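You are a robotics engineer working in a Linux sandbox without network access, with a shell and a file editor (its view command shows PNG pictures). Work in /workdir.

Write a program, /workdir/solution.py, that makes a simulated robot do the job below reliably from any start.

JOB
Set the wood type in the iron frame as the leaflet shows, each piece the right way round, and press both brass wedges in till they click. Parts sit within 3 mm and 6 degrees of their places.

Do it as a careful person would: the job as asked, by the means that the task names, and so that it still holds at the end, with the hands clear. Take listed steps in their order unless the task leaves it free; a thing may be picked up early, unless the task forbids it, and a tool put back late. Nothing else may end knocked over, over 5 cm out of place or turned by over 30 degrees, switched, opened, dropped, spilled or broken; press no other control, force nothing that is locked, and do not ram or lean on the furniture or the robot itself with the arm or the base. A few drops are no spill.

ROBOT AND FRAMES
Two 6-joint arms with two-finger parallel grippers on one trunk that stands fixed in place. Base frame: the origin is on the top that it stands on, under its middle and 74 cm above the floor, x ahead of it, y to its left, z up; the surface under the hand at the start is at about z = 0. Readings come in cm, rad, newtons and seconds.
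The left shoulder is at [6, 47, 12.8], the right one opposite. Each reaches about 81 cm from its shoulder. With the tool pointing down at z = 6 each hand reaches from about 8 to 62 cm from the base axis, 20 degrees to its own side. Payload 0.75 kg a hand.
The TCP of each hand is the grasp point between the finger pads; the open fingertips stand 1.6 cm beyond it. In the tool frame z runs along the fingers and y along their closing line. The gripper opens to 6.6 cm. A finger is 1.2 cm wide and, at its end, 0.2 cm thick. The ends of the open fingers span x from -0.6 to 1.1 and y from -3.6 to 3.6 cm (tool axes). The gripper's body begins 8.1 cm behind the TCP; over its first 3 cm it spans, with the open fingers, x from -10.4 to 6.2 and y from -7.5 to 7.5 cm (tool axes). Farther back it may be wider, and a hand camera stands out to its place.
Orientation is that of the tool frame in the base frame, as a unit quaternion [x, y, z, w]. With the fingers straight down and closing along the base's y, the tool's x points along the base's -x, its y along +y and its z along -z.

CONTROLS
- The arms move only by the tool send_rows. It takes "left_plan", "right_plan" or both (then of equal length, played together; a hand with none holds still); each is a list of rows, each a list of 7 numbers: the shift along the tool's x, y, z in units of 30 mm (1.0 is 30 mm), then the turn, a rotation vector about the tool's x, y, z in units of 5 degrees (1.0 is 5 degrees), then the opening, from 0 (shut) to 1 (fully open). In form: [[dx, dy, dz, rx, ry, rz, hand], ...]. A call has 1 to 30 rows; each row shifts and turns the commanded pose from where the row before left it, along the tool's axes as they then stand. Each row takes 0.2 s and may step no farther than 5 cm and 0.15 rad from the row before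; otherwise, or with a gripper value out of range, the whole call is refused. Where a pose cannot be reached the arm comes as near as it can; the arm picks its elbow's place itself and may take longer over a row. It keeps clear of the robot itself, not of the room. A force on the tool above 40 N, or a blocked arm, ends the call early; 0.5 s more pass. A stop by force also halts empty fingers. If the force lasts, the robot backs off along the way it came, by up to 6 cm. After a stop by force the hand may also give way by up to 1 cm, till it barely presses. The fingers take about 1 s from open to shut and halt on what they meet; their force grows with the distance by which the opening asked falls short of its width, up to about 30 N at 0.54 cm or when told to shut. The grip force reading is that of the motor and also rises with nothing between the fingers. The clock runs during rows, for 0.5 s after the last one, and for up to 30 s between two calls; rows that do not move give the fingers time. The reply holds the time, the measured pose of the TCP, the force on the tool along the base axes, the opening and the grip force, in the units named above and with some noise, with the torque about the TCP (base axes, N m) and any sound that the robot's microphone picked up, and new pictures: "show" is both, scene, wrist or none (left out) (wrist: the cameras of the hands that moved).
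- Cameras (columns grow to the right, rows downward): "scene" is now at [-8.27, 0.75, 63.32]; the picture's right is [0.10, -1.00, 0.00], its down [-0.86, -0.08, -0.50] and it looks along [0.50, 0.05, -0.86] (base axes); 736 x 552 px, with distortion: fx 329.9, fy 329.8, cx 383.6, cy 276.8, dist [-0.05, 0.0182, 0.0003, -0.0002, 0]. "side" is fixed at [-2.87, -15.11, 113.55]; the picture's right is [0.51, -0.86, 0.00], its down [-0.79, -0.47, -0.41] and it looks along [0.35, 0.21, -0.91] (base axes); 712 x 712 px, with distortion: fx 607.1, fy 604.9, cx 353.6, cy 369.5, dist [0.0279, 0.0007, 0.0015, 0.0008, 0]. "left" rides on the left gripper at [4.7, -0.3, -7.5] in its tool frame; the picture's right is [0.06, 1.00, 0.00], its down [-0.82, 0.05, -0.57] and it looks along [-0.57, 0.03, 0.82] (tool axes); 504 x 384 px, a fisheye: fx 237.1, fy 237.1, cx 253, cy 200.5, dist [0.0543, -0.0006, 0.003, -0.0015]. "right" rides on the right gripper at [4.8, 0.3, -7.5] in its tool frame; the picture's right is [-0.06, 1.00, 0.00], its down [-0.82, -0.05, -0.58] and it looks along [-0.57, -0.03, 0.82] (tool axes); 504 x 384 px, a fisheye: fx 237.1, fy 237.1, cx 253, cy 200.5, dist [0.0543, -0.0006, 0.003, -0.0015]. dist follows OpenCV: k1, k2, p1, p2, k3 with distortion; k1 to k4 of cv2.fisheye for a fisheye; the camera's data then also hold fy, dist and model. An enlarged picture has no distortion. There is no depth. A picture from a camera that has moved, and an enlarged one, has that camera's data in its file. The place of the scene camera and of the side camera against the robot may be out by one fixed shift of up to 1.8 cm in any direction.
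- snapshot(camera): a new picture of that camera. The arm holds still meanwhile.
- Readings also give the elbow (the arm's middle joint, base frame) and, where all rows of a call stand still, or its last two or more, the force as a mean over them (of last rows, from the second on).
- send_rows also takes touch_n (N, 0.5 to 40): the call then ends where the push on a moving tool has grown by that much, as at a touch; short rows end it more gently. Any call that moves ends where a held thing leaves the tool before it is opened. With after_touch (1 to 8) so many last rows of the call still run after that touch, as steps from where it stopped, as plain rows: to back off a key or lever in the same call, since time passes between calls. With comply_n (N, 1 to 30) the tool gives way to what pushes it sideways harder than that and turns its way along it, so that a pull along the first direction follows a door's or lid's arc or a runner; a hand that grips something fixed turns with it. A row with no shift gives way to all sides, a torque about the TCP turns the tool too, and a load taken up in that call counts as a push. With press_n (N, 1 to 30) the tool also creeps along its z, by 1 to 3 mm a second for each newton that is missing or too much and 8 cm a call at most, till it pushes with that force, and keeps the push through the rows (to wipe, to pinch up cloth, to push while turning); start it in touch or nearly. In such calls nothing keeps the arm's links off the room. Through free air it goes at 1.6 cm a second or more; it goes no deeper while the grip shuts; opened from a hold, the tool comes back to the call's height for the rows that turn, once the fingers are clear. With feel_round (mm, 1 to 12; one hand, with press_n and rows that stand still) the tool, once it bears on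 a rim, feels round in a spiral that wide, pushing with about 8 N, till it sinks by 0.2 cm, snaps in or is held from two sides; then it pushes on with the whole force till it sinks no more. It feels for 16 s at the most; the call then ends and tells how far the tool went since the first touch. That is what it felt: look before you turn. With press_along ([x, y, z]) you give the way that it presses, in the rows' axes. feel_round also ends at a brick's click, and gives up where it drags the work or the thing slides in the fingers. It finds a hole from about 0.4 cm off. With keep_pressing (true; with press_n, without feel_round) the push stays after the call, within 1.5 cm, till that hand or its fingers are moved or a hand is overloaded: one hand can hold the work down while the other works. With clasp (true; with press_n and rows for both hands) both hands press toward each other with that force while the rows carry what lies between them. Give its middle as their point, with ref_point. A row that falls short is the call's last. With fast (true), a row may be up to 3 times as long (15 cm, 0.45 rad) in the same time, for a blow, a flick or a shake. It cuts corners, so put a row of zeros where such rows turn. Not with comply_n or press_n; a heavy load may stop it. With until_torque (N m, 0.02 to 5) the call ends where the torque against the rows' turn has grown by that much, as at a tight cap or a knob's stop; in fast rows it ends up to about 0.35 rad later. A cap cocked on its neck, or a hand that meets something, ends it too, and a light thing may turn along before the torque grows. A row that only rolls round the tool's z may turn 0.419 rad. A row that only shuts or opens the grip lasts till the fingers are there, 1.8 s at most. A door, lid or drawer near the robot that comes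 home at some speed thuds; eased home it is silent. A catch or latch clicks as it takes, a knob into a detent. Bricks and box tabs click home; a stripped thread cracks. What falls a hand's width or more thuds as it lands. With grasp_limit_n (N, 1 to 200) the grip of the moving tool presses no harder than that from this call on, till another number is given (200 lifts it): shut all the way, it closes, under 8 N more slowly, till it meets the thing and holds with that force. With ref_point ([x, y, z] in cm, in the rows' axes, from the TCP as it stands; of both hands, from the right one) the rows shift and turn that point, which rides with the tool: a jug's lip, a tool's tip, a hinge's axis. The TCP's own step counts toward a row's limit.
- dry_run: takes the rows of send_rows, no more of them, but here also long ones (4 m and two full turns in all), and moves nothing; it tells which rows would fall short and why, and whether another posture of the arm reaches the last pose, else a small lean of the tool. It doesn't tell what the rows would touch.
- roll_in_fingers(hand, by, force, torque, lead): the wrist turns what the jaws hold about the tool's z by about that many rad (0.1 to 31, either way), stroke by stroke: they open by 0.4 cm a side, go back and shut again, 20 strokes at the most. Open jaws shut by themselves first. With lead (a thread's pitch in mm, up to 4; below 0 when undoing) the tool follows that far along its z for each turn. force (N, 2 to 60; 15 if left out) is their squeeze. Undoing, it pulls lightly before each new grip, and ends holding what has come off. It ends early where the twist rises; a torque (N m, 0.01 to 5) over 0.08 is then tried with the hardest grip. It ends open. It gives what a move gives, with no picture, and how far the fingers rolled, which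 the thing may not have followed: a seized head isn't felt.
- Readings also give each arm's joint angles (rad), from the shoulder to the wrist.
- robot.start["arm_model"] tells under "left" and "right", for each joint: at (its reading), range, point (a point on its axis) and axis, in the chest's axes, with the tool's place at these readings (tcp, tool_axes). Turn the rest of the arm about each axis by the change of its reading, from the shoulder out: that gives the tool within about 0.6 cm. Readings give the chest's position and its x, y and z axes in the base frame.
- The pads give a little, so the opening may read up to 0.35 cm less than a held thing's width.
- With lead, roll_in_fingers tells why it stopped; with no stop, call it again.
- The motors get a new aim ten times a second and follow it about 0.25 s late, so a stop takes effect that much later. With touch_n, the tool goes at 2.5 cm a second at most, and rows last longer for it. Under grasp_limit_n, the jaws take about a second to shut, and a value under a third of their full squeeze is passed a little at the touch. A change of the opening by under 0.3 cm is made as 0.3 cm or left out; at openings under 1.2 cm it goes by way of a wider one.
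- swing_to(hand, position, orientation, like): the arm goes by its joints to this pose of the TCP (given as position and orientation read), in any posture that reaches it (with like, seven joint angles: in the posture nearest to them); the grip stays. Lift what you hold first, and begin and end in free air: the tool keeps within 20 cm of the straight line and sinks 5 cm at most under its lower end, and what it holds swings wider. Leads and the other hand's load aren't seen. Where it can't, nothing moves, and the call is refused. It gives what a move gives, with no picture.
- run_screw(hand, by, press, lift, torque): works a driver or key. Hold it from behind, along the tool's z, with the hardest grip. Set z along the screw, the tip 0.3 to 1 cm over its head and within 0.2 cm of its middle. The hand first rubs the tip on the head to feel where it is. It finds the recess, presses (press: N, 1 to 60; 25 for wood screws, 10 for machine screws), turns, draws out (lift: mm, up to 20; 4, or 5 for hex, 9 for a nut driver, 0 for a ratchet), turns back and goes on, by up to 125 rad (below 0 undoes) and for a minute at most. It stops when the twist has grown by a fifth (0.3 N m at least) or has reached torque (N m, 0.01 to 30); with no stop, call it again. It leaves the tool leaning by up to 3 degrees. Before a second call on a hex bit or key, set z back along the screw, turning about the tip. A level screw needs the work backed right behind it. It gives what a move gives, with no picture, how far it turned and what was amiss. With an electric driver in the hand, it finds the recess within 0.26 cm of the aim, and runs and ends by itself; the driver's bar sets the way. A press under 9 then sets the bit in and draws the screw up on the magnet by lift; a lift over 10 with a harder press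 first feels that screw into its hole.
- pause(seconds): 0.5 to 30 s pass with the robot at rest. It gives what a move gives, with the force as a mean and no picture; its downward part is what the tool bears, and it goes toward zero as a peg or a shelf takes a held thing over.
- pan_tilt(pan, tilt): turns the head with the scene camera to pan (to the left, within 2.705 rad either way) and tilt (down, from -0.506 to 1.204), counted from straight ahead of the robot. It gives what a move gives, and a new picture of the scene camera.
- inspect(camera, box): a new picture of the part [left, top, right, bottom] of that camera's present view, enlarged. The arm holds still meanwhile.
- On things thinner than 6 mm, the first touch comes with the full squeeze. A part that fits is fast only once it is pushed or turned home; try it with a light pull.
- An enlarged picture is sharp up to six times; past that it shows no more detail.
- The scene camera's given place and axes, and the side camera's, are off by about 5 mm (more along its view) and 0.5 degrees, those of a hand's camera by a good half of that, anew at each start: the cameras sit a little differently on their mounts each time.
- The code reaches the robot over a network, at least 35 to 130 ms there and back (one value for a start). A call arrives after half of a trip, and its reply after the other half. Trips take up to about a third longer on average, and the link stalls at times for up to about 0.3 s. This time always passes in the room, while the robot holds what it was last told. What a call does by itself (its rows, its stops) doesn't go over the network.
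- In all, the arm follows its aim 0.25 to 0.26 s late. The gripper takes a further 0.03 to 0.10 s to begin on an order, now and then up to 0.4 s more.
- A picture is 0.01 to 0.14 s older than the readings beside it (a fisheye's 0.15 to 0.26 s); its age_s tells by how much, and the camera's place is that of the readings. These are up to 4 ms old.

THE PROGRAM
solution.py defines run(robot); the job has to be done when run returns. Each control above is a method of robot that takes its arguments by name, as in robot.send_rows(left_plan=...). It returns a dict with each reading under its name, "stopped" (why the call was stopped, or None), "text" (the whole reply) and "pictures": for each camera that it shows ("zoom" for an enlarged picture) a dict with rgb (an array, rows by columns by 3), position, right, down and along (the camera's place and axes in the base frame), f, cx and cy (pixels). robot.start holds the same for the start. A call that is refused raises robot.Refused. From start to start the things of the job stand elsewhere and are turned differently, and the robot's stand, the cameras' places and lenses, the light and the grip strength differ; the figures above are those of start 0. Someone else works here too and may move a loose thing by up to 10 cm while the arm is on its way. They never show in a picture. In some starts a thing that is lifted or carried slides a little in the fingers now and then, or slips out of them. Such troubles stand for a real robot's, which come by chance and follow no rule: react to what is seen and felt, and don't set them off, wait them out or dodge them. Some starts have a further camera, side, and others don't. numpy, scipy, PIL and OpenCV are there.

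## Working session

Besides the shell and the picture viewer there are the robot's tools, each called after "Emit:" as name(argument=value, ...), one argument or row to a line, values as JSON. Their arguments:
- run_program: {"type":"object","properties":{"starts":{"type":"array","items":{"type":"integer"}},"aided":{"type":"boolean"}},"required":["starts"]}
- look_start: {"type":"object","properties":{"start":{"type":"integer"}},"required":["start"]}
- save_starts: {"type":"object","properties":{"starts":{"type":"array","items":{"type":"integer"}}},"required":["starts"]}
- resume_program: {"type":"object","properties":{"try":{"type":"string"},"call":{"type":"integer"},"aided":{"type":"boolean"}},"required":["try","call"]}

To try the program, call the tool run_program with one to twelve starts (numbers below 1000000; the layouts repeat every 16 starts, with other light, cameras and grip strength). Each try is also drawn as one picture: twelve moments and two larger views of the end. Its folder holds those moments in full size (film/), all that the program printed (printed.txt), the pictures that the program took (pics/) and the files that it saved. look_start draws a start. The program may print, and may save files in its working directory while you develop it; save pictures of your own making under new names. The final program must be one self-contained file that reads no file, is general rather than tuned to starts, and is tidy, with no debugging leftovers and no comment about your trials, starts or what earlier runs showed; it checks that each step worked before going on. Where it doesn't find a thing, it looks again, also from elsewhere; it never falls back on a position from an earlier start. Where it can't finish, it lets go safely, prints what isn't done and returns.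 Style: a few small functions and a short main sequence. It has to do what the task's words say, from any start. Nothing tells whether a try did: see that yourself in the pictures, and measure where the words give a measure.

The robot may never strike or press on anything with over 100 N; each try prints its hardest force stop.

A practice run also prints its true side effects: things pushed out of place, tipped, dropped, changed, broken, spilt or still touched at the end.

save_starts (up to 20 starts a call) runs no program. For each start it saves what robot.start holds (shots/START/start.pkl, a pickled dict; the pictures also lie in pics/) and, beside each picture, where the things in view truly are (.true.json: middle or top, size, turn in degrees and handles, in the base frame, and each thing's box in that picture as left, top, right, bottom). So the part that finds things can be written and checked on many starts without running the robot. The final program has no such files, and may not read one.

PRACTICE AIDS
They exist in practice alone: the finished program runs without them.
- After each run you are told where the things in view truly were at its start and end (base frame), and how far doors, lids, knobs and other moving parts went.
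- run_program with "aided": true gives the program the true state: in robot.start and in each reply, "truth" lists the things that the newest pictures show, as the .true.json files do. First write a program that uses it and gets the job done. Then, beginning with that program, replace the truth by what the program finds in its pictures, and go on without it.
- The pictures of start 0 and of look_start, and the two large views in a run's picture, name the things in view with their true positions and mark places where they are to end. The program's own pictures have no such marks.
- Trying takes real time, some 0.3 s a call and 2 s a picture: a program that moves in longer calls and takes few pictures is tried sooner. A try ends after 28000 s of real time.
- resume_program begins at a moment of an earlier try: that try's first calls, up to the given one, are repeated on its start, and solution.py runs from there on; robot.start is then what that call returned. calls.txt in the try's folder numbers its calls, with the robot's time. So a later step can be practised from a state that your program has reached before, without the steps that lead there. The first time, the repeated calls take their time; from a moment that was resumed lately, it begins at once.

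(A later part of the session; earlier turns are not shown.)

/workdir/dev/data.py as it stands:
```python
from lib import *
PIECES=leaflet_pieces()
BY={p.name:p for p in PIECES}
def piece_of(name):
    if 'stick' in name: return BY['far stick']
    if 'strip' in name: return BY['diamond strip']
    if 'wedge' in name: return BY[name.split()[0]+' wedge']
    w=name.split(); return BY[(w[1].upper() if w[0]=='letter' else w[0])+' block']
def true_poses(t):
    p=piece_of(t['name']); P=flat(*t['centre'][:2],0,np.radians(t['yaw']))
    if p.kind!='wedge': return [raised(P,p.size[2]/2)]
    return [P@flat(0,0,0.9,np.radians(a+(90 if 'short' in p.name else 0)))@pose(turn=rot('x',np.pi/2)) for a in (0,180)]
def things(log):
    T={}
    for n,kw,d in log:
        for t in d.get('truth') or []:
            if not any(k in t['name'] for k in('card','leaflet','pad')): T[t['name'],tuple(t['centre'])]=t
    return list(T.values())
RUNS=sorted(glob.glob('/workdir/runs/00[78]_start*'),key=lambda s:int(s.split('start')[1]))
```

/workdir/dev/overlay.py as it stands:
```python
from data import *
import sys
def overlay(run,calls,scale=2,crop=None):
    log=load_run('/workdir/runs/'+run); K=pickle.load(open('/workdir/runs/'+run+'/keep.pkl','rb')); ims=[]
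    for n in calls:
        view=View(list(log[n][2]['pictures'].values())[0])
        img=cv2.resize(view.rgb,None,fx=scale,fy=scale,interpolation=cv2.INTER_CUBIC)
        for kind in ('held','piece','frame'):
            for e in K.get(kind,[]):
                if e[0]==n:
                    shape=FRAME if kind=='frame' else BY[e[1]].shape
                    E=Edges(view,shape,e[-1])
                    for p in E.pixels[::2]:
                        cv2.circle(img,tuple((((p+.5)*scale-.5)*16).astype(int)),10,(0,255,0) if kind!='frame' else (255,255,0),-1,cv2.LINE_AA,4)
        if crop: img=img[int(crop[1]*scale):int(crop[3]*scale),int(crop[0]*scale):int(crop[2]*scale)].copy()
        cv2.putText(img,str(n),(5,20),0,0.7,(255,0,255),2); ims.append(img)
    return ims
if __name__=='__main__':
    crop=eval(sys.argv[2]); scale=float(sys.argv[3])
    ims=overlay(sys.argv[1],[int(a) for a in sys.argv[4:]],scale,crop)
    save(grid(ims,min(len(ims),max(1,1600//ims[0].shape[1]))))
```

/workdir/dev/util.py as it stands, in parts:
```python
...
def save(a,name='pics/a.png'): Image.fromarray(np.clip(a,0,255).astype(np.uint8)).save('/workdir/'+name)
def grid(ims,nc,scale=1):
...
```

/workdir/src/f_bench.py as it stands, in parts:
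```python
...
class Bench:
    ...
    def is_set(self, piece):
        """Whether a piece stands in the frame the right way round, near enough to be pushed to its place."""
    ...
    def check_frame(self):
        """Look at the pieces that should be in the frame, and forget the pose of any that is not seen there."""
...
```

Emit:
run_program(
  starts=[0,2,3,4],
  aided=true,
)

```text
start 0: the program ran to its end; ended at 1240 s after 587 calls; force stops 0; side effects: none; picture: runs/015_start0/film.png
truly, at the start (base frame, cm): star type block middle [16.2, 28.3, 1.2], turned -61.0 degrees; letter s type block middle [43.1, 44.9, 1.2], turned 151.0 degrees; letter k type block middle [15.9, 22.1, 1.2], turned 122.0 degrees; letter n type block middle [31.8, 52.8, 1.2], turned -43.0 degrees; letter a type block middle [26.3, 47.2, 1.2], turned 87.0 degrees; letter h type block middle [30.9, 26.8, 1.2], turned 162.0 degrees; letter t type block middle [42.9, 32.6, 1.2], turned 56.0 degrees; heart type block middle [18.0, 14.2, 1.2], turned -5.0 degrees; diamond border strip middle [25.1, -12.3, 1.2], turned -8.0 degrees; spacing stick middle [35.3, -32.7, 0.7], turned -157.0 degrees; spacing stick middle [35.8, -22.5, 0.7], turned -2.0 degrees; long brass wedge middle [31.8, -44.2, 0.9], turned -135.0 degrees; short brass wedge middle [44.9, -46.5, 0.9], turned -168.0 degrees; type layout card middle [64.9, 26.4, 10.7], turned -98.0 degrees; leaflet middle [63.8, -16.6, 13.3], turned -88.0 degrees
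truly, at the end (base frame, cm): star type block middle [35.1, 14.5, 3.2], turned -90.0 degrees; letter s type block middle [35.1, 12.1, 3.2], turned 90.0 degrees; letter k type block middle [35.1, 9.5, 3.2], turned -90.0 degrees; letter n type block middle [35.1, 6.8, 3.2], turned -90.0 degrees; letter a type block middle [35.1, 3.9, 3.2], turned -90.0 degrees; letter h type block middle [35.1, 1.1, 3.2], turned -90.0 degrees; letter t type block middle [35.1, -1.4, 3.2], turned -91.0 degrees; heart type block middle [35.1, -3.7, 3.2], turned -91.0 degrees; diamond border strip middle [40.0, 5.0, 3.2], turned -90.0 degrees; spacing stick middle [32.0, 5.0, 2.7], turned 90.0 degrees; spacing stick middle [38.3, 5.0, 2.7], turned -90.0 degrees; long brass wedge middle [29.9, 5.0, 3.1], turned 90.0 degrees; short brass wedge middle [35.1, -6.3, 4.2], turned -90.0 degrees
Looking again, because the short wedge did not click.
Looking again, because the short wedge did not click.
Looking again, because the short wedge did not click.
Looking again, because no hand can get at the short wedge.
Looking again, because no hand can get at the short wedge.
Looking again, because no hand can get at the short wedge.
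Looking again, because no hand can get at the short wedge.
Looking again, because no hand can get at the short wedge.

start 2: the program ran to its end; ended at 1243 s after 594 calls; force stops 0; side effects: none; picture: runs/015_start2/film.png
truly, at the start (base frame, cm): star type block middle [39.9, 39.8, 1.2], turned 36.0 degrees; letter s type block middle [49.3, 7.9, 1.2], turned 156.0 degrees; letter k type block middle [23.7, 17.9, 1.2], turned 110.0 degrees; letter n type block middle [38.0, 33.4, 1.2], turned 74.0 degrees; letter a type block middle [38.0, 14.7, 1.2], turned 63.0 degrees; letter h type block middle [30.6, 30.0, 1.2], turned 25.0 degrees; letter t type block middle [18.9, 6.6, 1.2], turned 52.0 degrees; heart type block middle [16.2, 29.6, 1.2], turned -144.0 degrees; diamond border strip middle [41.1, -27.1, 1.2], turned -179.0 degrees; spacing stick middle [19.5, -11.5, 0.7], turned -103.0 degrees; spacing stick middle [24.8, -37.3, 0.7], turned 7.0 degrees; long brass wedge middle [40.1, -50.4, 0.9], turned 49.0 degrees; short brass wedge middle [46.2, -51.2, 0.9], turned 40.0 degrees; type layout card middle [65.0, 20.2, 10.7], turned -100.0 degrees; leaflet middle [64.6, -29.4, 13.3], turned -94.0 degrees
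truly, at the end (base frame, cm): star type block middle [35.2, 4.5, 3.2], turned -90.0 degrees; letter s type block middle [35.1, 2.1, 3.2], turned 90.0 degrees; letter k type block middle [35.1, -0.5, 3.2], turned -90.0 degrees; letter n type block middle [35.1, -3.2, 3.2], turned 90.0 degrees; letter a type block middle [35.1, -6.1, 3.2], turned -90.0 degrees; letter h type block middle [35.1, -8.9, 3.2], turned 90.0 degrees; letter t type block middle [35.1, -11.4, 3.2], turned -90.0 degrees; heart type block middle [35.1, -13.7, 3.2], turned -90.0 degrees; diamond border strip middle [39.9, -5.0, 3.2], turned 90.0 degrees; spacing stick middle [38.3, -5.0, 2.7], turned -90.0 degrees; spacing stick middle [32.0, -5.0, 2.7], turned 90.0 degrees; long brass wedge middle [29.9, -5.0, 3.1], turned 91.0 degrees; short brass wedge middle [35.1, -15.9, 3.1], turned -90.0 degrees
Looking again, because the near stick was not seen in its place.
Looking again, because the long wedge is not where it was.
Looking again, because the long wedge is not where it was.

start 3: the program ran to its end; ended at 1098 s after 549 calls; force stops 0; side effects: none; picture: runs/015_start3/film.png
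truly, at the start (base frame, cm): star type block middle [18.3, 33.9, 1.2], turned -60.0 degrees; letter s type block middle [37.1, 22.2, 1.2], turned 88.0 degrees; letter k type block middle [38.6, 33.8, 1.2], turned -112.0 degrees; letter n type block middle [25.9, 31.5, 1.2], turned 153.0 degrees; letter a type block middle [38.3, 14.6, 1.2], turned -6.0 degrees; letter h type block middle [32.2, 27.7, 1.2], turned -152.0 degrees; letter t type block middle [39.3, -4.3, 1.2], turned -25.0 degrees; heart type block middle [27.4, 20.2, 1.2], turned 8.0 degrees; diamond border strip middle [10.7, 1.0, 1.2], turned -91.0 degrees; spacing stick middle [5.8, -23.5, 0.7], turned -159.0 degrees; spacing stick middle [29.0, -52.0, 0.7], turned 21.0 degrees; long brass wedge middle [29.6, -40.8, 0.9], turned 40.0 degrees; short brass wedge middle [29.4, -27.7, 0.9], turned 124.0 degrees; type layout card middle [55.3, 19.9, 10.7], turned -100.0 degrees; leaflet middle [54.3, -24.2, 13.3], turned -93.0 degrees
truly, at the end (base frame, cm): star type block middle [25.2, 9.5, 3.2], turned -90.0 degrees; letter s type block middle [25.2, 7.1, 3.2], turned 90.0 degrees; letter k type block middle [25.1, 4.5, 3.2], turned -90.0 degrees; letter n type block middle [25.1, 1.8, 3.2], turned 90.0 degrees; letter a type block middle [25.1, -1.1, 3.2], turned -90.0 degrees; letter h type block middle [25.1, -3.9, 3.2], turned -90.0 degrees; letter t type block middle [25.1, -6.4, 3.2], turned -90.0 degrees; heart type block middle [25.1, -8.7, 3.2], turned -90.0 degrees; diamond border strip middle [30.0, 0.0, 3.2], turned -90.0 degrees; spacing stick middle [28.3, 0.0, 2.7], turned 90.0 degrees; spacing stick middle [22.0, 0.0, 2.7], turned 90.0 degrees; long brass wedge middle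 [20.0, 0.0, 3.1], turned -89.0 degrees; short brass wedge middle [25.1, -10.9, 3.1], turned -90.0 degrees; leaflet middle [54.3, -24.2, 13.3], turned -93.0 degrees; ink pad middle [51.5, -56.0, 0.8], turned -82.0 degrees
Looking again, because the near stick was not seen in its place.
Looking again, because the short wedge did not click.

start 4: the program ran to its end; ended at 1251 s after 645 calls; force stops 0; side effects: none; picture: runs/015_start4/film.png
truly, at the start (base frame, cm): star type block middle [20.7, 37.8, 1.2], turned 144.0 degrees; letter s type block middle [45.2, 23.6, 1.2], turned -132.0 degrees; letter k type block middle [26.6, 23.6, 1.2], turned -10.0 degrees; letter n type block middle [10.7, 21.5, 1.2], turned 168.0 degrees; letter a type block middle [39.3, 43.0, 1.2], turned -23.0 degrees; letter h type block middle [36.1, 23.8, 1.2], turned -9.0 degrees; letter t type block middle [12.3, 12.9, 1.2], turned -129.0 degrees; heart type block middle [30.4, 33.1, 1.2], turned -19.0 degrees; diamond border strip middle [24.2, -21.2, 1.2], turned 4.0 degrees; spacing stick middle [30.8, -25.9, 0.7], turned 2.0 degrees; spacing stick middle [14.7, -1.7, 0.7], turned 96.0 degrees; long brass wedge middle [27.8, -42.2, 0.9], turned -55.0 degrees; short brass wedge middle [37.6, -33.5, 0.9], turned 64.0 degrees; type layout card middle [60.4, 24.5, 10.7], turned -81.0 degrees; leaflet middle [57.4, -19.4, 13.3], turned -89.0 degrees
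truly, at the end (base frame, cm): star type block middle [30.1, 9.5, 3.2], turned -90.0 degrees; letter s type block middle [30.1, 7.1, 3.2], turned -90.0 degrees; letter k type block middle [30.1, 4.5, 3.2], turned -90.0 degrees; letter n type block middle [30.1, 1.8, 3.2], turned -90.0 degrees; letter a type block middle [30.1, -1.1, 3.2], turned -91.0 degrees; letter h type block middle [30.1, -3.9, 3.2], turned -91.0 degrees; letter t type block middle [30.1, -6.4, 3.2], turned -91.0 degrees; heart type block middle [30.1, -8.7, 3.2], turned -91.0 degrees; diamond border strip middle [35.0, 0.0, 3.2], turned -90.0 degrees; spacing stick middle [26.9, 0.0, 2.7], turned 90.0 degrees; spacing stick middle [33.3, 0.0, 2.7], turned 90.0 degrees; long brass wedge middle [24.9, 0.0, 3.1], turned 90.0 degrees; short brass wedge middle [30.2, -11.3, 4.2], turned -90.0 degrees
Looking again, because the near stick was not seen in its place.
Looking again, because the star block does not go into the frame.
Looking again, because the near stick does not close up.
Looking again, because the short wedge did not click.
Looking again, because the short wedge did not click.
Looking again, because no hand can get at the short wedge.
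Looking again, because no hand can get at the short wedge.
Looking again, because no hand can get at the short wedge.
```

```bash
cd /workdir
for s in 0 2 3 4; do echo == $s; grep -v -e match -e route -e settle runs/015_start$s/trace.txt | awk '/MOVE short/{f=1} f' | grep -v -e '   check [A-Zsdfnh][ a-z]* block' | head -24 | cut -c1-170; done
```

```text
== 0
[453 923] MOVE short wedge right [19.   4.   0.9] 1.18 5.00 0.00 0.00
[457 938] piece short wedge 0.79 79 [ 45.21 -45.18   0.86] [ 0.08  0.2  -0.04]
[463 945] piece short wedge 0.78 78 [ 45.2  -45.17   0.76] [-0.01  0.02 -0.09]
[469 952] gripped short wedge 3.32 3.40 [ 0.03  0.05 -0.06  0.15  0.05 -0.21]
[474 971] held short wedge 0.87 58 [ 0.06 -0.13  0.04 -0.02 -0.08  0.05]
[478 980] MOVE short wedge right final 1.95 5.00 50.00 40.00
[481 992] piece short wedge 0.78 90 [19.22  4.1   0.88] [ 0.    0.15 -0.04]
[490 1019] piece short wedge 1.00 100 [19.42  4.26  0.89] [0.2  0.16 0.01]
[494 1025] gripped short wedge 3.32 3.40 [-0.1   0.03 -0.04  0.15 -0.56 -0.6 ]
[499 1047]    slip? 0.49 29 0.78 49
[499 1047] held short wedge 0.78 49 [ 0.01 -0.23 -0.82 -0.03  0.03  0.16]
[502 1049] held short wedge 0.83 53 [ 0.02 -0.01 -0.04 -0.03  0.03  0.15]
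[502 1049] frame right 0.70 149 [-0.   -0.01  0.07 -0.15  0.17  0.16]
[505 1052] touch [-0.3  -0.17 -0.09] [ 0.02 -0.14  0.52] aim [ 0.   -0.09  0.74] [-2.5 -1.   1.4] 1.70
[505 1052]    TRUE short brass wedge [35.3, -6.3, 5.1] -90.00 true-believed [ 1.64 -0.3   0.88]
[506 1054] touch [ 0.33 -0.17  1.15] [-0.03  0.62  0.85] aim [0.   0.71 0.74] [-7.6 -5.3 -0.5] 1.66
[506 1054]    TRUE short brass wedge [36.1, -6.2, 5.4] -89.00 true-believed [ 1.59 -0.26  0.85]
[508 1063] touch [-0.47 -0.01  0.  ] [-0.13  0.13  0.32] aim [0.   0.3  0.25] [ 7.5  6.  -3.8] 1.87
[508 1063]    TRUE short brass wedge [35.3, -6.1, 5.0] -90.00 true-believed [ 1.59 -0.58  0.98]
[509 1064] touch [-0.2  -0.   -0.18] [ 0.05  0.09 -0.11] aim [ 0.   0.1 -0.1] [ 0.7 -0.3  1.8] 1.89
[509 1064]    TRUE short brass wedge [35.3, -6.3, 4.6] -90.00 true-believed [ 1.61 -0.53  1.01]
[510 1064] held short wedge 0.79 48 [ 0.04  0.03  0.16  0.08 -0.02 -0.12]
[510 1064] seated [0.09 0.07 0.09] [-0.24 -0.11 -0.45]
[513 1067] piece short wedge 0.56 35 [35.76 -4.55  3.08] [-0.07  0.19 -0.02]
== 2
[547 1132] MOVE short wedge right final 2.10 5.00 50.00 40.00
[549 1139] piece short wedge 0.84 97 [ 46.11 -51.53   0.92] [ 0.22 -0.1   0.02]
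[554 1156] piece short wedge 1.00 100 [ 46.18 -51.45   0.74] [ 0.06  0.08 -0.19]
[558 1162] gripped short wedge 3.33 3.40 [-0.07 -0.08 -0.03  0.15  0.18 -0.57]
[564 1186] held short wedge 0.81 47 [ 0.02  0.02  0.   -0.03  0.05  0.11]
[570 1192] held short wedge 0.86 51 [ 0.01  0.01 -0.03 -0.02  0.04  0.11]
[570 1192] frame right 0.81 176 [0.01 0.03 0.08 0.16 0.12 0.08]
[574 1196] touch [ 0.01 -0.08 -0.03] [-0.02 -0.08  0.65] aim [ 0.   -0.09  0.74] [ 1.5 -0.4  1.6] 1.92
[574 1196]    TRUE short brass wedge [34.9, -15.9, 4.3] -90.00 true-believed [-0.2  -0.   -0.05]
[575 1198] touch [-0.48 -0.09  0.55] [-0.04  0.47  0.83] aim [0.   0.71 0.74] [-12.   -5.2   4.5] 1.88
[575 1198]    TRUE short brass wedge [35.5, -15.9, 4.5] -90.00 true-believed [-0.17  0.05 -0.03]
[577 1208] touch [-0.41  0.07  0.32] [-0.08  0.19  0.32] aim [0.   0.3  0.25] [ 6.3  4.5 -3.7] 2.09
[577 1208]    TRUE short brass wedge [35.2, -15.9, 4.0] -90.00 true-believed [-0.13  0.02 -0.02]
[578 1209] touch [-0.4   0.26  0.15] [-0.06  0.03 -0.01] aim [ 0.   0.1 -0.1] [ 0.8 -0.4  3.4] 2.10
[578 1209]    TRUE short brass wedge [35.0, -15.9, 3.7] -90.00 true-believed [-0.16 -0.02  0.01]
[579 1209]    slip? 0.62 37 0.21 16
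[579 1209] held short wedge 0.62 37 [ 0.01 -0.09  0.    0.    0.02  0.06]
[579 1209] seated [-0.16  0.03  0.01] [-0.42  0.24  0.1 ]
[582 1213] piece short wedge 0.71 44 [ 34.97 -16.02   3.15] [-0.05 -0.06  0.05]
[582 1213] in frame short wedge [ -0.02   0.1    0.05  -0.    -0.   178.99]
[582 1213]    TRUE short brass wedge [35.1, -15.8, 3.2] -90.00 true-believed [-0.22  0.13  0.05]
[585 1223] frame right 0.52 52 [-0.06  0.04 -0.03 -0.03  0.42  0.13]
[587 1228] press 6 [10.95 -0.21  2.31] [-0.9 -0.2  7.2] ['']
[588 1230] press 14 [10.92 -0.19  2.21] [-2.5 -3.4 16.5] ['', 'snap']
== 3
[485 941] MOVE short wedge right final 2.12 5.00 50.00 40.00
[489 951] piece short wedge 0.78 91 [ 28.08 -27.1    0.86] [-0.    0.07 -0.04]
[494 966] piece short wedge 0.54 54 [ 28.   -26.98   0.76] [-0.08  0.12 -0.09]
[496 969] gripped short wedge 3.33 3.40 [ 0.    0.04  0.08 -0.02  0.17 -0.24]
[502 993] held short wedge 0.85 51 [-0.05  0.03 -0.16 -0.11 -0.03 -0.  ]
[505 996] held short wedge 0.76 44 [ 0.02  0.15 -0.02 -0.09  0.04  0.13]
[505 996] frame right 0.73 156 [ 0.02 -0.04  0.04  0.18 -0.06  0.08]
[513 1005] touch [-0.23  0.03  0.23] [ 0.02 -0.28  0.62] aim [ 0.   -0.09  0.74] [ 1.  -0.4  2.6] 2.14
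[513 1005]    TRUE short brass wedge [24.9, -10.9, 4.3] -90.00 true-believed [ 0.62  1.3  -0.02]
[514 1006] touch [-0.03 -0.19  0.54] [-0.15  0.19  0.67] aim [0.   0.71 0.74] [-5.9 -3.8  0.3] 2.11
[514 1006]    TRUE short brass wedge [25.4, -10.8, 4.4] -90.00 true-believed [0.69 1.34 0.03]
[516 1017] touch [-0.59  0.26  0.17] [-0.05 -0.01  0.28] aim [0.   0.3  0.25] [ 4.7  4.2 -4. ] 2.27
[516 1017]    TRUE short brass wedge [25.2, -10.9, 4.0] -90.00 true-believed [0.68 1.34 0.02]
[517 1018] touch [-0.7  -0.08 -0.12] [-0.08 -0.09  0.01] aim [ 0.   0.1 -0.1] [0.5 0.5 1.9] 2.27
[517 1018]    TRUE short brass wedge [25.1, -10.9, 3.7] -90.00 true-believed [ 0.72  1.32 -0.01]
[518 1018]    slip? 0.67 39 0.69 40
[518 1018] held short wedge 0.67 39 [ 0.    0.13 -0.05 -0.06  0.01  0.07]
[518 1018] seated [-0.1  -0.07 -0.03] [-0.73 -0.1  -0.18]
[521 1022] piece short wedge 0.62 21 [ 23.76 -10.24   3.1 ] [-0.05 -0.08  0.  ]
[521 1022] in frame short wedge [ -0.12   0.02   0.     0.    -0.   178.67]
[521 1022]    TRUE short brass wedge [25.1, -10.9, 3.2] -90.00 true-believed [0.66 1.35 0.1 ]
[524 1032] frame right 0.55 94 [ 0.05 -0.06 -0.04  0.1   0.05  0.03]
[527 1038] press 6 [10.7  -0.26  2.34] [ 0.9 -0.8  8.8] ['']
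[528 1041] press 14 [10.63 -0.22  2.29] [ 0.  -1.6 15.8] ['', '']
== 4
[564 1055] MOVE short wedge right final 2.11 5.00 50.00 40.00
[566 1061] piece short wedge 0.87 101 [ 39.16 -34.07   0.8 ] [-0.06  0.07 -0.1 ]
[572 1082] piece short wedge 1.00 100 [ 39.37 -33.85   0.84] [0.21 0.22 0.04]
[578 1090] gripped short wedge 3.31 3.40 [-0.13  0.02 -0.11 -0.17 -0.14 -0.19]
[584 1115]    slip? 0.67 40 0.82 50
[584 1115] held short wedge 0.82 50 [-0.   -0.26 -0.49 -0.05  0.01  0.03]
[590 1121]    slip? 0.69 42 0.71 44
[590 1121] held short wedge 0.69 42 [-0.06  0.04 -0.   -0.03 -0.01 -0.01]
[590 1121] frame right 0.81 155 [ 0.02 -0.01  0.18  0.12  0.2   0.09]
[595 1127] touch [-0.01  0.01 -0.14] [ 0.04 -0.07  0.86] aim [ 0.   -0.09  0.74] [1.1 0.9 2. ] 2.01
[595 1127]    TRUE short brass wedge [30.1, -11.3, 5.1] -90.00 true-believed [-0.17 -1.63  0.54]
[596 1128] touch [-0.1  -0.05  0.73] [0.09 0.4  0.67] aim [0.   0.71 0.74] [-6.3 -3.7  0. ] 1.99
[596 1128]    TRUE short brass wedge [30.6, -11.3, 4.9] -90.00 true-believed [-0.21 -1.6   0.53]
[598 1138] touch [-0.02  0.27  0.14] [-0.06  0.2   0.46] aim [0.   0.3  0.25] [ 5.   4.1 -4. ] 2.17
[598 1138]    TRUE short brass wedge [30.2, -11.2, 4.7] -90.00 true-believed [-0.17 -1.8   0.54]
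[599 1140] touch [-0.2   0.45 -0.42] [-0.05  0.2   0.22] aim [ 0.   0.1 -0.1] [ 1.1 -1.8  5.4] 2.18
[599 1140]    TRUE short brass wedge [30.2, -11.2, 4.5] -91.00 true-believed [-0.18 -1.8   0.58]
[600 1140]    slip? 0.65 39 0.59 34
[600 1140] held short wedge 0.65 39 [ 0.01  0.06 -0.01  0.01  0.02  0.02]
[600 1140] seated [-0.03  0.14  0.21] [-0.17  0.41 -0.39]
[603 1144] piece short wedge 0.44 26 [ 31.73 -11.26   3.15] [-0.21  0.14  0.05]
[603 1144] in frame short wedge [  -0.07    0.17    0.05   -0.      0.   -175.49]
[603 1144]    TRUE short brass wedge [30.1, -10.9, 3.8] -94.00 true-believed [-0.36 -1.63  0.65]
[606 1154] frame right 0.49 57 [-0.03  0.03  0.01 -0.12  0.16  0.01]
```

```bash
cd /workdir/dev; cat > t_tmp.py <<'E'
from overlay import *
ims=overlay('015_start0',[499,513],2.5,(160,70,350,220))+overlay('015_start4',[584,603],2.5,(160,70,350,220))+overlay('015_start3',[494,521],2.5,(160,70,350,220))
save(grid(ims,3))
E
python t_tmp.py; cd ..; for s in 2 3 4; do echo == $s; grep -v -e match -e route -e settle runs/015_start$s/trace.txt | grep -B7 -A1 TROUBLE | grep -v '   check' | cut -c1-170 | head -60; done
```

```text
== 2
[165 332]    TRUE spacing stick [31.1, -7.5, 3.6] 90.00 true-believed [2.16 0.09 0.87]
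[166 332]    slip? 0.50 140 0.32 98
[166 332] held near stick 0.50 140 [-0.    0.03  0.3  -0.02  2.59 -0.02]
[166 332] seated [0.09 0.01 0.33] [ 0.21 -2.63 -0.28]
[169 336] piece near stick 0.40 116 [30.99 -7.64  2.62] [ 0.02 -2.3  -0.08]
[169 336] in frame near stick [  2.39  -0.83  -0.08  -0.    -0.   177.84]
[169 336]    TRUE spacing stick [31.1, -7.4, 3.5] 90.00 true-believed [-0.24  0.11  0.88]
[169 336] TROUBLE the near stick was not seen in its place
[172 346] scene 0 0.90
--
[479 956]    TRUE letter a type block [35.1, -6.1, 3.2] -90.00 true-believed [-0.26  0.14  0.05]
[479 956]    TRUE letter n type block [35.0, -3.2, 3.2] 90.00 true-believed [-0.28  0.04  0.05]
[479 956]    TRUE letter k type block [35.0, -0.5, 3.2] -90.00 true-believed [-0.21  0.05  0.05]
[479 956]    TRUE letter s type block [35.0, 2.1, 3.2] 90.00 true-believed [-0.25  0.06  0.05]
[479 956]    TRUE star type block [35.0, 4.5, 3.2] -90.00 true-believed [-0.24  0.06  0.05]
[479 956] MOVE long wedge right final 1.99 6.60 50.00 40.00
[483 974] piece long wedge 0.62 77 [ 39.95 -50.65   0.95] [ 0.09 -0.05  0.05]
[483 974] TROUBLE the long wedge is not where it was
[487 990] scene 0 0.98
--
[489 993] scene 0.00 0.98
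[490 993] MOVE long wedge right final 1.99 6.60 50.00 40.00
[494 1009] piece long wedge 0.60 75 [ 39.96 -50.65   0.96] [ 0.14 -0.05  0.06]
[494 1009] TROUBLE the long wedge is not where it was
[498 1026] scene 0 0.98
== 3
[172 370]    TRUE spacing stick [21.5, 0.0, 2.7] 90.00 true-believed [0.33 1.19 0.  ]
[173 370]    slip? 0.24 56 0.24 62
[173 370] held near stick 0.24 56 [ 0.08  0.07  0.36 -0.04  0.35 -0.26]
[173 370] seated [ 0.29  0.4  -0.  ] [ 0.1  -0.18 -0.55]
[176 374] piece near stick 0.38 112 [20.11  0.64  2.73] [-0.21  0.31  0.03]
[176 374] in frame near stick [  0.29  -0.45   0.    -0.    -0.   178.52]
[176 374]    TRUE spacing stick [21.2, 0.0, 2.7] 90.00 true-believed [0.33 0.89 0.  ]
[176 374] TROUBLE the near stick was not seen in its place
[179 384] scene 0 0.89
--
[521 1022]    TRUE short brass wedge [25.1, -10.9, 3.2] -90.00 true-believed [0.66 1.35 0.1 ]
[524 1032] frame right 0.55 94 [ 0.05 -0.06 -0.04  0.1   0.05  0.03]
[527 1038] press 6 [10.7  -0.26  2.34] [ 0.9 -0.8  8.8] ['']
[528 1041] press 14 [10.63 -0.22  2.29] [ 0.  -1.6 15.8] ['', '']
[529 1044] press 21 [10.59 -0.21  2.29] [-0.5 -2.3 23.2] ['', '', '']
[530 1047] press 28 [10.46 -0.2   2.3 ] [-2.8 -4.4 31.7] ['', '', '', '']
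[531 1049]    TRUE short brass wedge [25.1, -10.9, 3.2] -90.00 true-believed [0.66 1.35 0.1 ]
[531 1049] TROUBLE the short wedge did not click
[535 1062] scene 0 0.92
== 4
[160 326]    TRUE spacing stick [27.3, 0.0, 2.7] 89.00 true-believed [-1.09 -1.67 -0.35]
[161 326]    slip? 0.67 155 0.48 121
[161 326] held near stick 0.67 155 [-0.01 -0.07  0.07  0.05  0.81  0.58]
[161 326] seated [0.45 1.34 0.24] [ 0.34 -0.13 -1.08]
[164 330] piece near stick 0.42 86 [29.17 -1.81  2.62] [ 0.02 -0.79 -0.08]
[164 330] in frame near stick [  1.25   0.51  -0.08  -0.    -0.   174.14]
[164 330]    TRUE spacing stick [26.2, 0.0, 2.7] 89.00 true-believed [-1.8  -2.97  0.08]
[164 330] TROUBLE the near stick was not seen in its place
[167 341] scene 0 0.78
--
[220 411] touch [-0.35 -0.23  0.13] [ 0.58  0.01 -0.03] aim [0.6 0.  0. ] [ 0.9 -1.9  2.2] 1.62
[220 411]    TRUE star type block [29.6, 8.8, 3.4] -90.00 true-believed [-0.43 -1.81  0.03]
[221 413] touch [ 0.14 -0.09  0.14] [-0.1   0.02  0.01] aim [-0.25  0.    0.  ] [  5.3 -10.   -1.3] 1.65
[221 413]    TRUE star type block [29.6, 9.5, 3.4] -90.00 true-believed [-0.44 -1.82 -0.01]
[222 413]    slip? 0.68 100 0.12 19
[222 413] held star block 0.68 100 [ 0.15  0.    0.32  0.08 -4.36  0.11]
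[222 413] seated [0.17 0.02 0.43] [ 0.33 -5.41  0.21]
[222 413] TROUBLE the star block does not go into the frame
[226 421] held star block 0.87 150 [-0.15  0.01 -0.13 -0.04  1.    0.06]
--
[468 834] held heart block 0.85 57 [-0.1  -0.03 -0.22 -0.    3.67  0.02]
[468 834] seated [-0.23 -0.08  0.03] [-0.4  -1.73 -0.26]
[471 837] piece heart block 0.85 69 [31.35 -9.35  3.29] [ 0.05 -0.24  0.14]
[471 837] in frame heart block [ 0.01 -0.45  0.14  0.   -0.   -0.23]
[471 837]    TRUE heart type block [29.6, -8.8, 3.2] -90.00 true-believed [-0.55 -1.75 -0.09]
[473 842] frame left 0.81 110 [-0.01 -0.01 -0.03 -0.07 -0.07 -0.13]
[476 849] pushed [ 0.25 -5.01  1.13] [ 0.  -4.4  0.8] [-5.1 11.   1.1] 0.61
[478 852] TROUBLE the near stick does not close up
[481 862] scene 0 0.84
--
[603 1144]    TRUE short brass wedge [30.1, -10.9, 3.8] -94.00 true-believed [-0.36 -1.63  0.65]
[606 1154] frame right 0.49 57 [-0.03  0.03  0.01 -0.12  0.16  0.01]
[609 1160] press 6 [10.75 -0.25  3.27] [-2.1 -1.5  8.2] ['']
[610 1163] press 14 [10.41 -0.39  3.16] [-1.8  1.  16.1] ['', '']
[611 1166] press 21 [ 9.58 -0.68  2.73] [-3.6  2.3 21.7] ['', '', '']
[612 1169] press 28 [ 9.37 -0.78  2.33] [-3.5  2.2 30.9] ['', '', '', '']
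[615 1173]    TRUE short brass wedge [30.1, -10.7, 3.7] -90.00 true-believed [-0.56 -1.63  0.55]
[615 1173] TROUBLE the short wedge did not click
[618 1183] scene 0 0.81
--
[620 1186] scene 0.00 0.81
[623 1197] frame right 0.54 54 [-0.03  0.04 -0.    0.1   0.29  0.05]
[625 1202] press 6 [10.87 -0.29  3.3 ] [0.  0.5 8.8] ['']
[626 1205] press 14 [10.66 -0.34  3.21] [-1.8 -0.9 15.9] ['', '']
[627 1208] press 21 [10.26 -0.44  3.11] [-4.  -2.1 23.3] ['', '', '']
[628 1211] press 28 [ 9.3  -0.9   2.32] [-5.1 -0.8 31.4] ['', '', '', '']
[631 1215]    TRUE short brass wedge [30.2, -11.3, 4.2] -90.00 true-believed [-0.07 -1.77  1.04]
[631 1215] TROUBLE the short wedge did not click
[634 1225] scene 0 0.83
--
[636 1228] scene 0.00 0.81
[637 1228] TROUBLE no hand can get at the short wedge
[638 1235] scene 0 0.81
--
[640 1239] scene 0.00 0.80
[641 1239] TROUBLE no hand can get at the short wedge
[642 1246] scene 0 0.81
--
[644 1249] scene 0.00 0.79
[645 1249] TROUBLE no hand can get at the short wedge
```

View /workdir/pics/a.png

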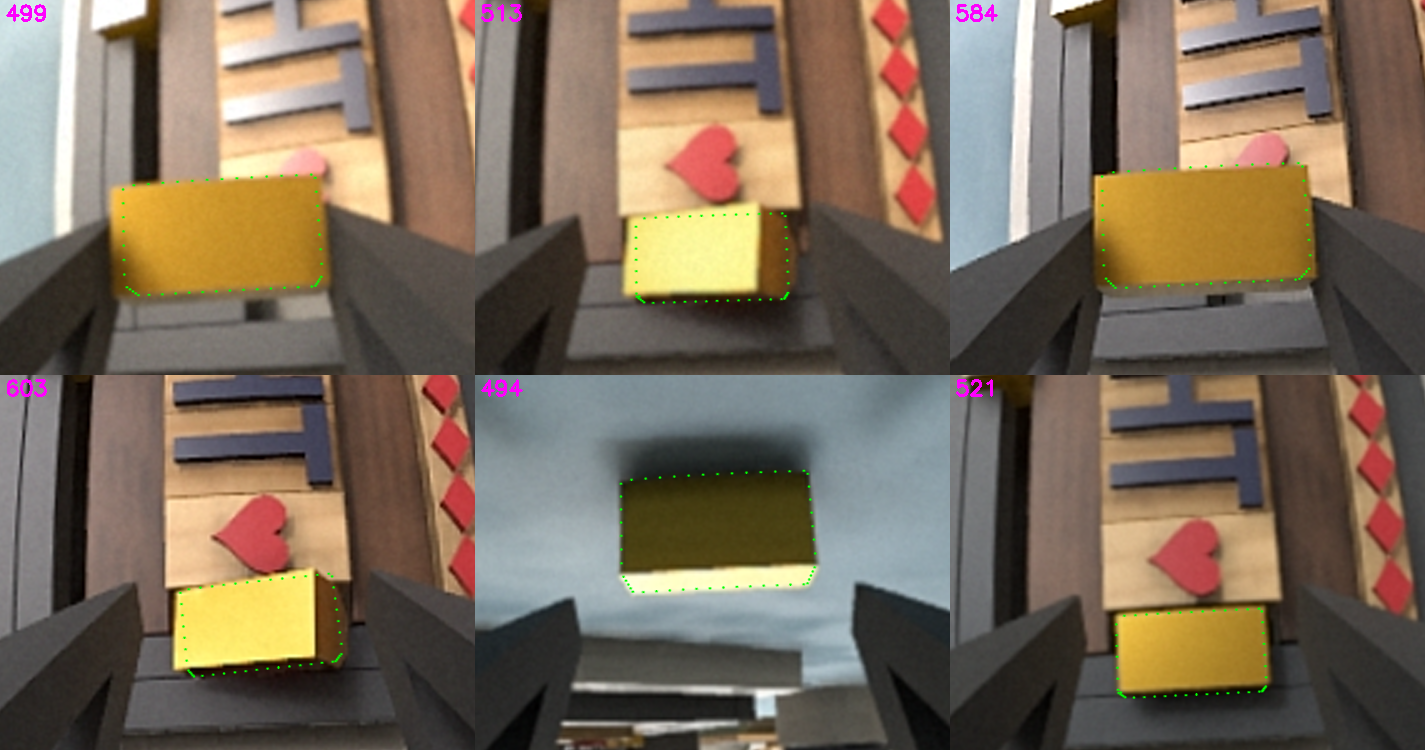

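```bash
cd /workdir; for s in 2 3 4; do echo == $s; grep -v -e match -e route -e settle runs/015_start$s/trace.txt | awk '/MOVE near/{f=1} /TROUBLE/{if(f)exit} f' | cut -c1-150 | grep -v -e frame; done
```

```text
== 2
[127 269] MOVE near stick right final 0.04 3.70 0.00 0.00
[130 277] piece near stick 0.97 277 [ 24.46 -37.72   0.75] [-0.23  0.04  0.05]
[132 280] piece near stick 0.91 246 [ 24.28 -37.64   0.88] [-0.18  0.08  0.13]
[134 283] gripped near stick 1.98 2.10 [ 0.03  0.08  0.01  0.08 -0.01 -0.05]
[138 294]    slip? 0.64 149 0.78 198
[138 294] held near stick 0.78 198 [ 1.45  0.    0.34  0.05 -6.24 -1.14]
[141 297]    slip? 0.63 163 0.72 187
[141 297] held near stick 0.63 163 [ 0.02 -0.09 -0.15  0.05 -1.44  0.02]
[146 304] touch [-0.28 -0.14 -0.25] [0.74 0.99 1.06] aim [0.64 1.   1.3 ] [0.5 0.8 1.2] 1.16
[146 304]    TRUE spacing stick [32.1, -6.7, 3.8] 90.00 true-believed [0.71 0.14 0.04]
[147 305] touch [ 0.06 -0.05  0.24] [-0.52  0.95  1.15] aim [-0.56  1.    1.3 ] [-6.  -9.9 -0.9] 1.09
[147 305]    TRUE spacing stick [32.0, -5.4, 3.9] 91.00 true-believed [0.67 0.08 0.05]
[148 308] touch [ 0.29 -0.01 -0.09] [-0.52  0.93  0.8 ] aim [-0.45  1.    0.4 ] [ 5.4 10.1  2. ] 1.21
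[148 308]    TRUE spacing stick [32.0, -5.5, 3.4] 91.00 true-believed [ 0.77  0.11 -0.1 ]
[149 310] touch [0.13 0.79 0.15] [-0.28  0.86  0.79] aim [0.  1.  0.2] [ 5.9 10.4  2.7] 1.24
[149 310]    TRUE spacing stick [31.9, -5.7, 3.4] 91.00 true-believed [ 0.73  0.08 -0.09]
[150 311] touch [ 0.71  0.75 -0.59] [0.07 0.34 0.87] aim [ 0.   -0.2   0.15] [6.8 7.9 3.3] 1.28
[150 311]    TRUE spacing stick [31.4, -6.1, 3.4] 90.00 true-believed [ 0.78  0.1  -0.17]
[151 312] touch [ 0.7   0.58 -0.43] [0.07 0.33 0.84] aim [ 0.   -0.1  -0.05] [ 0.9 -4.2 14. ] 1.28
[151 312]    TRUE spacing stick [31.4, -6.1, 3.4] 90.00 true-believed [ 0.78  0.11 -0.14]
[152 312]    slip? 0.35 91 0.20 56
[152 312] held near stick 0.35 91 [ 0.04 -0.03  0.12  0.04 -0.29  0.13]
[152 312] seated [0.07 0.33 0.84] [ 0.7   0.58 -0.43]
[155 316]    slip? 0.69 174 0.69 194
[155 316] held near stick 0.69 174 [ 0.   -0.05 -0.04  0.02  0.97  0.9 ]
[158 319]    slip? 0.66 167 0.71 201
[158 319] held near stick 0.71 201 [ 1.22 -0.05 -1.36 -0.04  5.86  0.69]
[160 324] touch [ 0.09 -0.04 -0.06] [-0.56  0.95  1.25] aim [-0.64  1.    1.3 ] [0.1 2.  4.8] 1.49
[160 324]    TRUE spacing stick [32.0, -6.9, 4.6] 90.00 true-believed [2.21 0.08 0.65]
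[161 326] touch [-0.05  0.09  0.05] [0.63 0.9  1.31] aim [0.56 1.   1.3 ] [ 4.4  6.3 -2.4] 1.54
[161 326]    TRUE spacing stick [32.0, -8.1, 4.6] 90.00 true-believed [2.22 0.13 0.59]
[162 329] touch [-0.08  0.06 -0.03] [0.44 0.93 0.4 ] aim [0.45 1.   0.4 ] [-4.2 -6.8 -0.1] 1.45
[162 329]    TRUE spacing stick [32.0, -7.8, 3.9] 90.00 true-believed [2.11 0.1  0.8 ]
[163 330] touch [-0.08  0.07  0.05] [0.07 1.02 0.15] aim [0.  1.  0.2] [-4.9 -8.   1.4] 1.43
[163 330]    TRUE spacing stick [32.1, -7.4, 3.7] 90.00 true-believed [2.07 0.11 0.85]
[164 332] touch [ 0.36 -0.21 -0.33] [0.05 0.04 0.16] aim [ 0.   -0.2   0.15] [ 7.5  9.6 -2.5] 1.46
[164 332]    TRUE spacing stick [31.1, -7.4, 3.7] 90.00 true-believed [2.09 0.09 0.84]
[165 332] touch [ 0.2  -0.05 -0.25] [0.09 0.04 0.03] aim [ 0.   -0.1  -0.05] [-0.1 -1.9  5.5] 1.47
[165 332]    TRUE spacing stick [31.1, -7.5, 3.6] 90.00 true-believed [2.16 0.09 0.87]
[166 332]    slip? 0.50 140 0.32 98
[166 332] held near stick 0.50 140 [-0.    0.03  0.3  -0.02  2.59 -0.02]
[166 332] seated [0.09 0.01 0.33] [ 0.21 -2.63 -0.28]
[169 336] piece near stick 0.40 116 [30.99 -7.64  2.62] [ 0.02 -2.3  -0.08]
[169 336]    TRUE spacing stick [31.1, -7.4, 3.5] 90.00 true-believed [-0.24  0.11  0.88]
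== 3
[148 326] MOVE near stick right final 0.01 3.70 0.00 0.00
[151 334] piece near stick 0.95 274 [ 27.14 -51.66   0.72] [-0.4  -0.18  0.02]
[154 339] piece near stick 0.88 249 [ 27.08 -51.61   0.77] [-0.06  0.05  0.05]
[157 343] gripped near stick 1.97 2.10 [ 0.05  0.    0.01 -0.28  0.01  0.11]
[161 355] held near stick 0.81 194 [ 0.02 -0.02 -0.07  0.01 -0.95 -0.12]
[163 357]    slip? 0.61 148 0.64 162
[163 357] held near stick 0.61 148 [-0.02 -0.03 -0.14  0.   -1.08 -0.19]
[167 362] touch [-0.05 -0.07  0.05] [0.5  0.97 1.27] aim [0.64 1.   1.3 ] [0.5 1.  2.9] 1.18
[167 362]    TRUE spacing stick [22.0, -0.1, 4.0] 90.00 true-believed [0.22 1.12 0.03]
[168 364] touch [-0.46 -1.77  0.16] [0.33 1.19 1.  ] aim [-0.56  1.    1.3 ] [ -6.9 -24.    0.4] 1.13
[168 364]    TRUE spacing stick [22.2, 0.1, 3.7] 91.00 true-believed [0.18 1.1  0.  ]
[169 367] touch [-0.35 -1.83 -0.03] [0.32 1.34 0.09] aim [-0.45  1.    0.4 ] [ 3.3  4.3 -1. ] 1.26
[169 367]    TRUE spacing stick [22.4, 0.0, 2.8] 91.00 true-believed [0.3  1.15 0.01]
[170 368] touch [-0.03 -0.7  -0.01] [0.32 1.32 0.1 ] aim [0.  1.  0.2] [ 5.1  8.6 -1.1] 1.29
[170 368]    TRUE spacing stick [22.4, 0.0, 2.8] 90.00 true-believed [0.29 1.17 0.  ]
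[171 370] touch [ 0.03 -0.26 -0.72] [0.32 0.54 0.12] aim [ 0.   -0.2   0.15] [ 5.4  9.1 -1.9] 1.31
[171 370]    TRUE spacing stick [21.6, 0.0, 2.8] 90.00 true-believed [ 0.29  1.14 -0.02]
[172 370] touch [ 0.1  -0.18 -0.55] [ 0.29  0.4  -0.  ] aim [ 0.   -0.1  -0.05] [-1.3 -8.   2.2] 1.32
[172 370]    TRUE spacing stick [21.5, 0.0, 2.7] 90.00 true-believed [0.33 1.19 0.  ]
[173 370]    slip? 0.24 56 0.24 62
[173 370] held near stick 0.24 56 [ 0.08  0.07  0.36 -0.04  0.35 -0.26]
[173 370] seated [ 0.29  0.4  -0.  ] [ 0.1  -0.18 -0.55]
[176 374] piece near stick 0.38 112 [20.11  0.64  2.73] [-0.21  0.31  0.03]
[176 374]    TRUE spacing stick [21.2, 0.0, 2.7] 90.00 true-believed [0.33 0.89 0.  ]
== 4
[133 276] MOVE near stick right final 0.05 3.70 0.00 0.00
[136 287] piece near stick 0.96 267 [ 32.   -26.59   0.76] [-0.51 -0.06  0.06]
[138 291] piece near stick 0.83 224 [ 31.78 -26.55   0.84] [-0.23  0.05  0.08]
[143 297] gripped near stick 1.99 2.10 [-0.04 -0.02 -0.09  0.27 -0.45 -0.9 ]
[147 308] held near stick 0.73 169 [0.06 0.01 0.19 0.   0.82 0.14]
[149 310] held near stick 0.73 168 [-0.1   0.11  0.18 -0.05  0.9   0.41]
[155 317] touch [-0.5   0.05 -0.16] [0.65 1.05 1.29] aim [0.64 1.   1.3 ] [ 0.4 -0.1  3.3] 1.10
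[155 317]    TRUE spacing stick [27.2, 0.0, 3.5] 90.00 true-believed [-1.21 -1.66 -0.49]
[156 319] touch [-0.51 -2.1   0.52] [0.59 1.43 0.63] aim [-0.56  1.    1.3 ] [ -8.7 -25.1   0.1] 1.04
[156 319]    TRUE spacing stick [27.5, 0.0, 2.9] 91.00 true-believed [-1.15 -1.74 -0.43]
[157 323] touch [-0.17 -1.78  0.68] [0.56 1.69 0.34] aim [-0.45  1.    0.4 ] [ 2.3 -0.9  2.4] 1.17
[157 323]    TRUE spacing stick [27.8, 0.0, 2.7] 92.00 true-believed [-1.11 -1.7  -0.34]
[158 324] touch [ 0.11 -0.91  0.53] [0.56 1.66 0.33] aim [0.  1.  0.2] [4.4 4.4 1.6] 1.19
[158 324]    TRUE spacing stick [27.8, 0.0, 2.7] 91.00 true-believed [-1.11 -1.67 -0.33]
[159 326] touch [ 0.26 -0.54 -1.23] [0.55 1.2  0.33] aim [ 0.   -0.2   0.15] [ 6.6  7.3 -0.6] 1.22
[159 326]    TRUE spacing stick [27.3, 0.0, 2.7] 89.00 true-believed [-1.11 -1.71 -0.33]
[160 326] touch [ 0.44 -0.23 -1.26] [0.54 1.16 0.35] aim [ 0.   -0.1  -0.05] [6.1 7.  0.7] 1.23
[160 326]    TRUE spacing stick [27.3, 0.0, 2.7] 89.00 true-believed [-1.09 -1.67 -0.35]
[161 326]    slip? 0.67 155 0.48 121
[161 326] held near stick 0.67 155 [-0.01 -0.07  0.07  0.05  0.81  0.58]
[161 326] seated [0.45 1.34 0.24] [ 0.34 -0.13 -1.08]
[164 330] piece near stick 0.42 86 [29.17 -1.81  2.62] [ 0.02 -0.79 -0.08]
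[164 330]    TRUE spacing stick [26.2, 0.0, 2.7] 89.00 true-believed [-1.8  -2.97  0.08]
```

```bash
cd /workdir/dev; cat > t_tmp.py <<'E'
from overlay import *
c=(100,0,400,300)
ims=overlay('015_start2',[130,138,169],1.3,c)+overlay('015_start3',[176],1.3,c)+overlay('015_start4',[138,149,164],1.3,c)+overlay('015_start2',[483],1.3,c)
save(grid(ims,4))
E
python t_tmp.py; cd ..; grep -h -e '\] press' runs/015_start[023]/trace.txt | cut -c1-120 | head -40; for s in 2 3; do tail -16 runs/015_start$s/trace.txt | cut -c1-120; done
```

```text
[448 914] press 6 [-0.02 -5.39  2.41] [0.2 0.9 8.5] ['']
[449 917] press 14 [-0.01 -5.37  2.4 ] [-3.1  5.  16. ] ['', '']
[450 920] press 21 [-0.02 -5.41  2.31] [-2.9  5.2 23.9] ['', '', 'snap']
[522 1086] press 6 [10.86 -0.38  3.2 ] [-2.1  0.1  8.3] ['']
[523 1089] press 14 [10.54 -0.34  3.19] [-2.7  0.2 15.6] ['', '']
[524 1092] press 21 [ 9.83 -0.42  2.94] [-3.1  2.7 21.2] ['', '', '']
[525 1095] press 28 [ 9.17 -0.62  2.31] [-6.3 -1.9 31.8] ['', '', '', '']
[542 1131] press 6 [10.59 -0.23  2.95] [-2.9 -0.1  8.6] ['']
[543 1134] press 14 [ 9.71 -0.3   1.75] [ 0.7  9.7 16.7] ['', '']
[544 1137] press 21 [ 9.69 -0.25  1.7 ] [-1.2  5.4 23.6] ['', '', '']
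[545 1140] press 28 [ 9.67 -0.22  1.62] [-3.4  1.7 29.2] ['', '', '', '']
[558 1173] press 6 [10.82 -0.27  3.24] [0.7 0.9 8.5] ['']
[559 1176] press 14 [10.67 -0.28  3.21] [ 0.   0.3 15.7] ['', '']
[560 1179] press 21 [10.3  -0.33  3.13] [-3.3 -4.2 22.4] ['', '', '']
[561 1182] press 28 [ 9.2  -0.91  2.28] [-3.7 -0.2 32.4] ['', '', '', '']
[542 1123] press 6 [-0.15 -5.31  2.39] [-1.2 -1.9  7.5] ['']
[543 1126] press 14 [-0.24 -5.22  2.36] [-0.2 -1.1 15.7] ['', '']
[544 1129] press 21 [-0.34 -5.16  2.28] [-2.2 -3.7 22.4] ['', '', 'snap']
[587 1228] press 6 [10.95 -0.21  2.31] [-0.9 -0.2  7.2] ['']
[588 1230] press 14 [10.92 -0.19  2.21] [-2.5 -3.4 16.5] ['', 'snap']
[482 934] press 6 [-0.1  -5.46  2.41] [ 0.5 -0.3  8.6] ['']
[483 936] press 14 [-0.13 -5.46  2.4 ] [-0.7 -2.  16.1] ['', '']
[484 940] press 21 [-0.1  -5.5   2.33] [-1.6 -7.2 22.8] ['', '', 'snap']
[527 1038] press 6 [10.7  -0.26  2.34] [ 0.9 -0.8  8.8] ['']
[528 1041] press 14 [10.63 -0.22  2.29] [ 0.  -1.6 15.8] ['', '']
[529 1044] press 21 [10.59 -0.21  2.29] [-0.5 -2.3 23.2] ['', '', '']
[530 1047] press 28 [10.46 -0.2   2.3 ] [-2.8 -4.4 31.7] ['', '', '', '']
[542 1080] press 6 [10.8  -0.18  2.35] [-1.1 -0.9  8.4] ['']
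[543 1084] press 14 [10.86 -0.19  2.28] [-2.1 -2.9 17.5] ['', 'snap']
[593 1242] scene 0 0.97
[594 1242] check 0.78 396
[594 1242]    check diamond strip 0.97 571 [-0.02  0.2  -0.26 -0.    0.    0.  ]
[594 1242]    check far stick 0.96 26 [-0.02  0.47 -0.34 -0.    0.    0.32]
[594 1242]    check near stick 0.84 47 [-0.02  0.23 -0.3   0.    0.    0.22]
[594 1242]    check star block 0.90 115 [ 0.05  0.01  0.05 -0.    0.    0.07]
[594 1242]    check S block 0.91 161 [ 0.05 -0.01  0.09  0.   -0.   -0.22]
[594 1242]    check K block 0.84 163 [ 0.03  0.02  0.03 -0.   -0.    0.  ]
[594 1242]    check N block 0.80 184 [ 0.01  0.03  0.01 -0.   -0.    0.12]
[594 1242]    check A block 0.90 152 [-0.03  0.06 -0.02 -0.   -0.    0.23]
[594 1242]    check H block 0.90 197 [-0.05  0.05 -0.03 -0.   -0.   -0.14]
[594 1242]    check T block 0.88 106 [-0.09  0.01  0.03 -0.    0.    0.23]
[594 1242]    check heart block 0.97 115 [-0.15 -0.04  0.1   0.    0.    0.36]
[594 1242]    check long wedge 0.79 67 [   0.05    0.02    0.02    0.     -0.   -178.43]
[594 1242]    check short wedge 0.92 55 [ -0.05   0.07   0.07   0.    -0.   178.54]
[594 1242] cpu 37.01
[548 1098] scene 0 0.91
[549 1098] check 0.81 426
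[549 1098]    check diamond strip 0.99 601 [-0.    0.11 -0.16 -0.    0.   -0.02]
[549 1098]    check far stick 0.97 35 [-0.05  0.51 -0.19 -0.   -0.   -0.08]
[549 1098]    check near stick 0.85 51 [-0.03  0.1  -0.14  0.    0.   -0.05]
[549 1098]    check star block 0.88 114 [ 0.01  0.04  0.01 -0.    0.   -0.03]
[549 1098]    check S block 0.90 161 [ 0.02 -0.01  0.11  0.    0.   -0.14]
[549 1098]    check K block 0.74 146 [ 0.07  0.06 -0.14 -0.    0.   -0.16]
[549 1098]    check N block 0.77 179 [ 0.05 -0.13  0.17 -0.    0.    0.3 ]
[549 1098]    check A block 0.95 175 [-0.06  0.06 -0.03 -0.   -0.   -0.03]
[549 1098]    check H block 0.85 192 [-0.03 -0.05  0.04 -0.   -0.   -0.12]
[549 1098]    check T block 0.95 141 [-0.11  0.01  0.04  0.   -0.   -0.18]
[549 1098]    check heart block 0.75 83 [-0.14  0.03 -0.01 -0.    0.   -0.13]
[549 1098]    check long wedge 0.85 70 [-0.01 -0.06  0.17 -0.    0.    0.95]
[549 1098]    check short wedge 0.65 53 [ -0.04   0.06   0.07  -0.    -0.   178.64]
[549 1098] cpu 30.73
```

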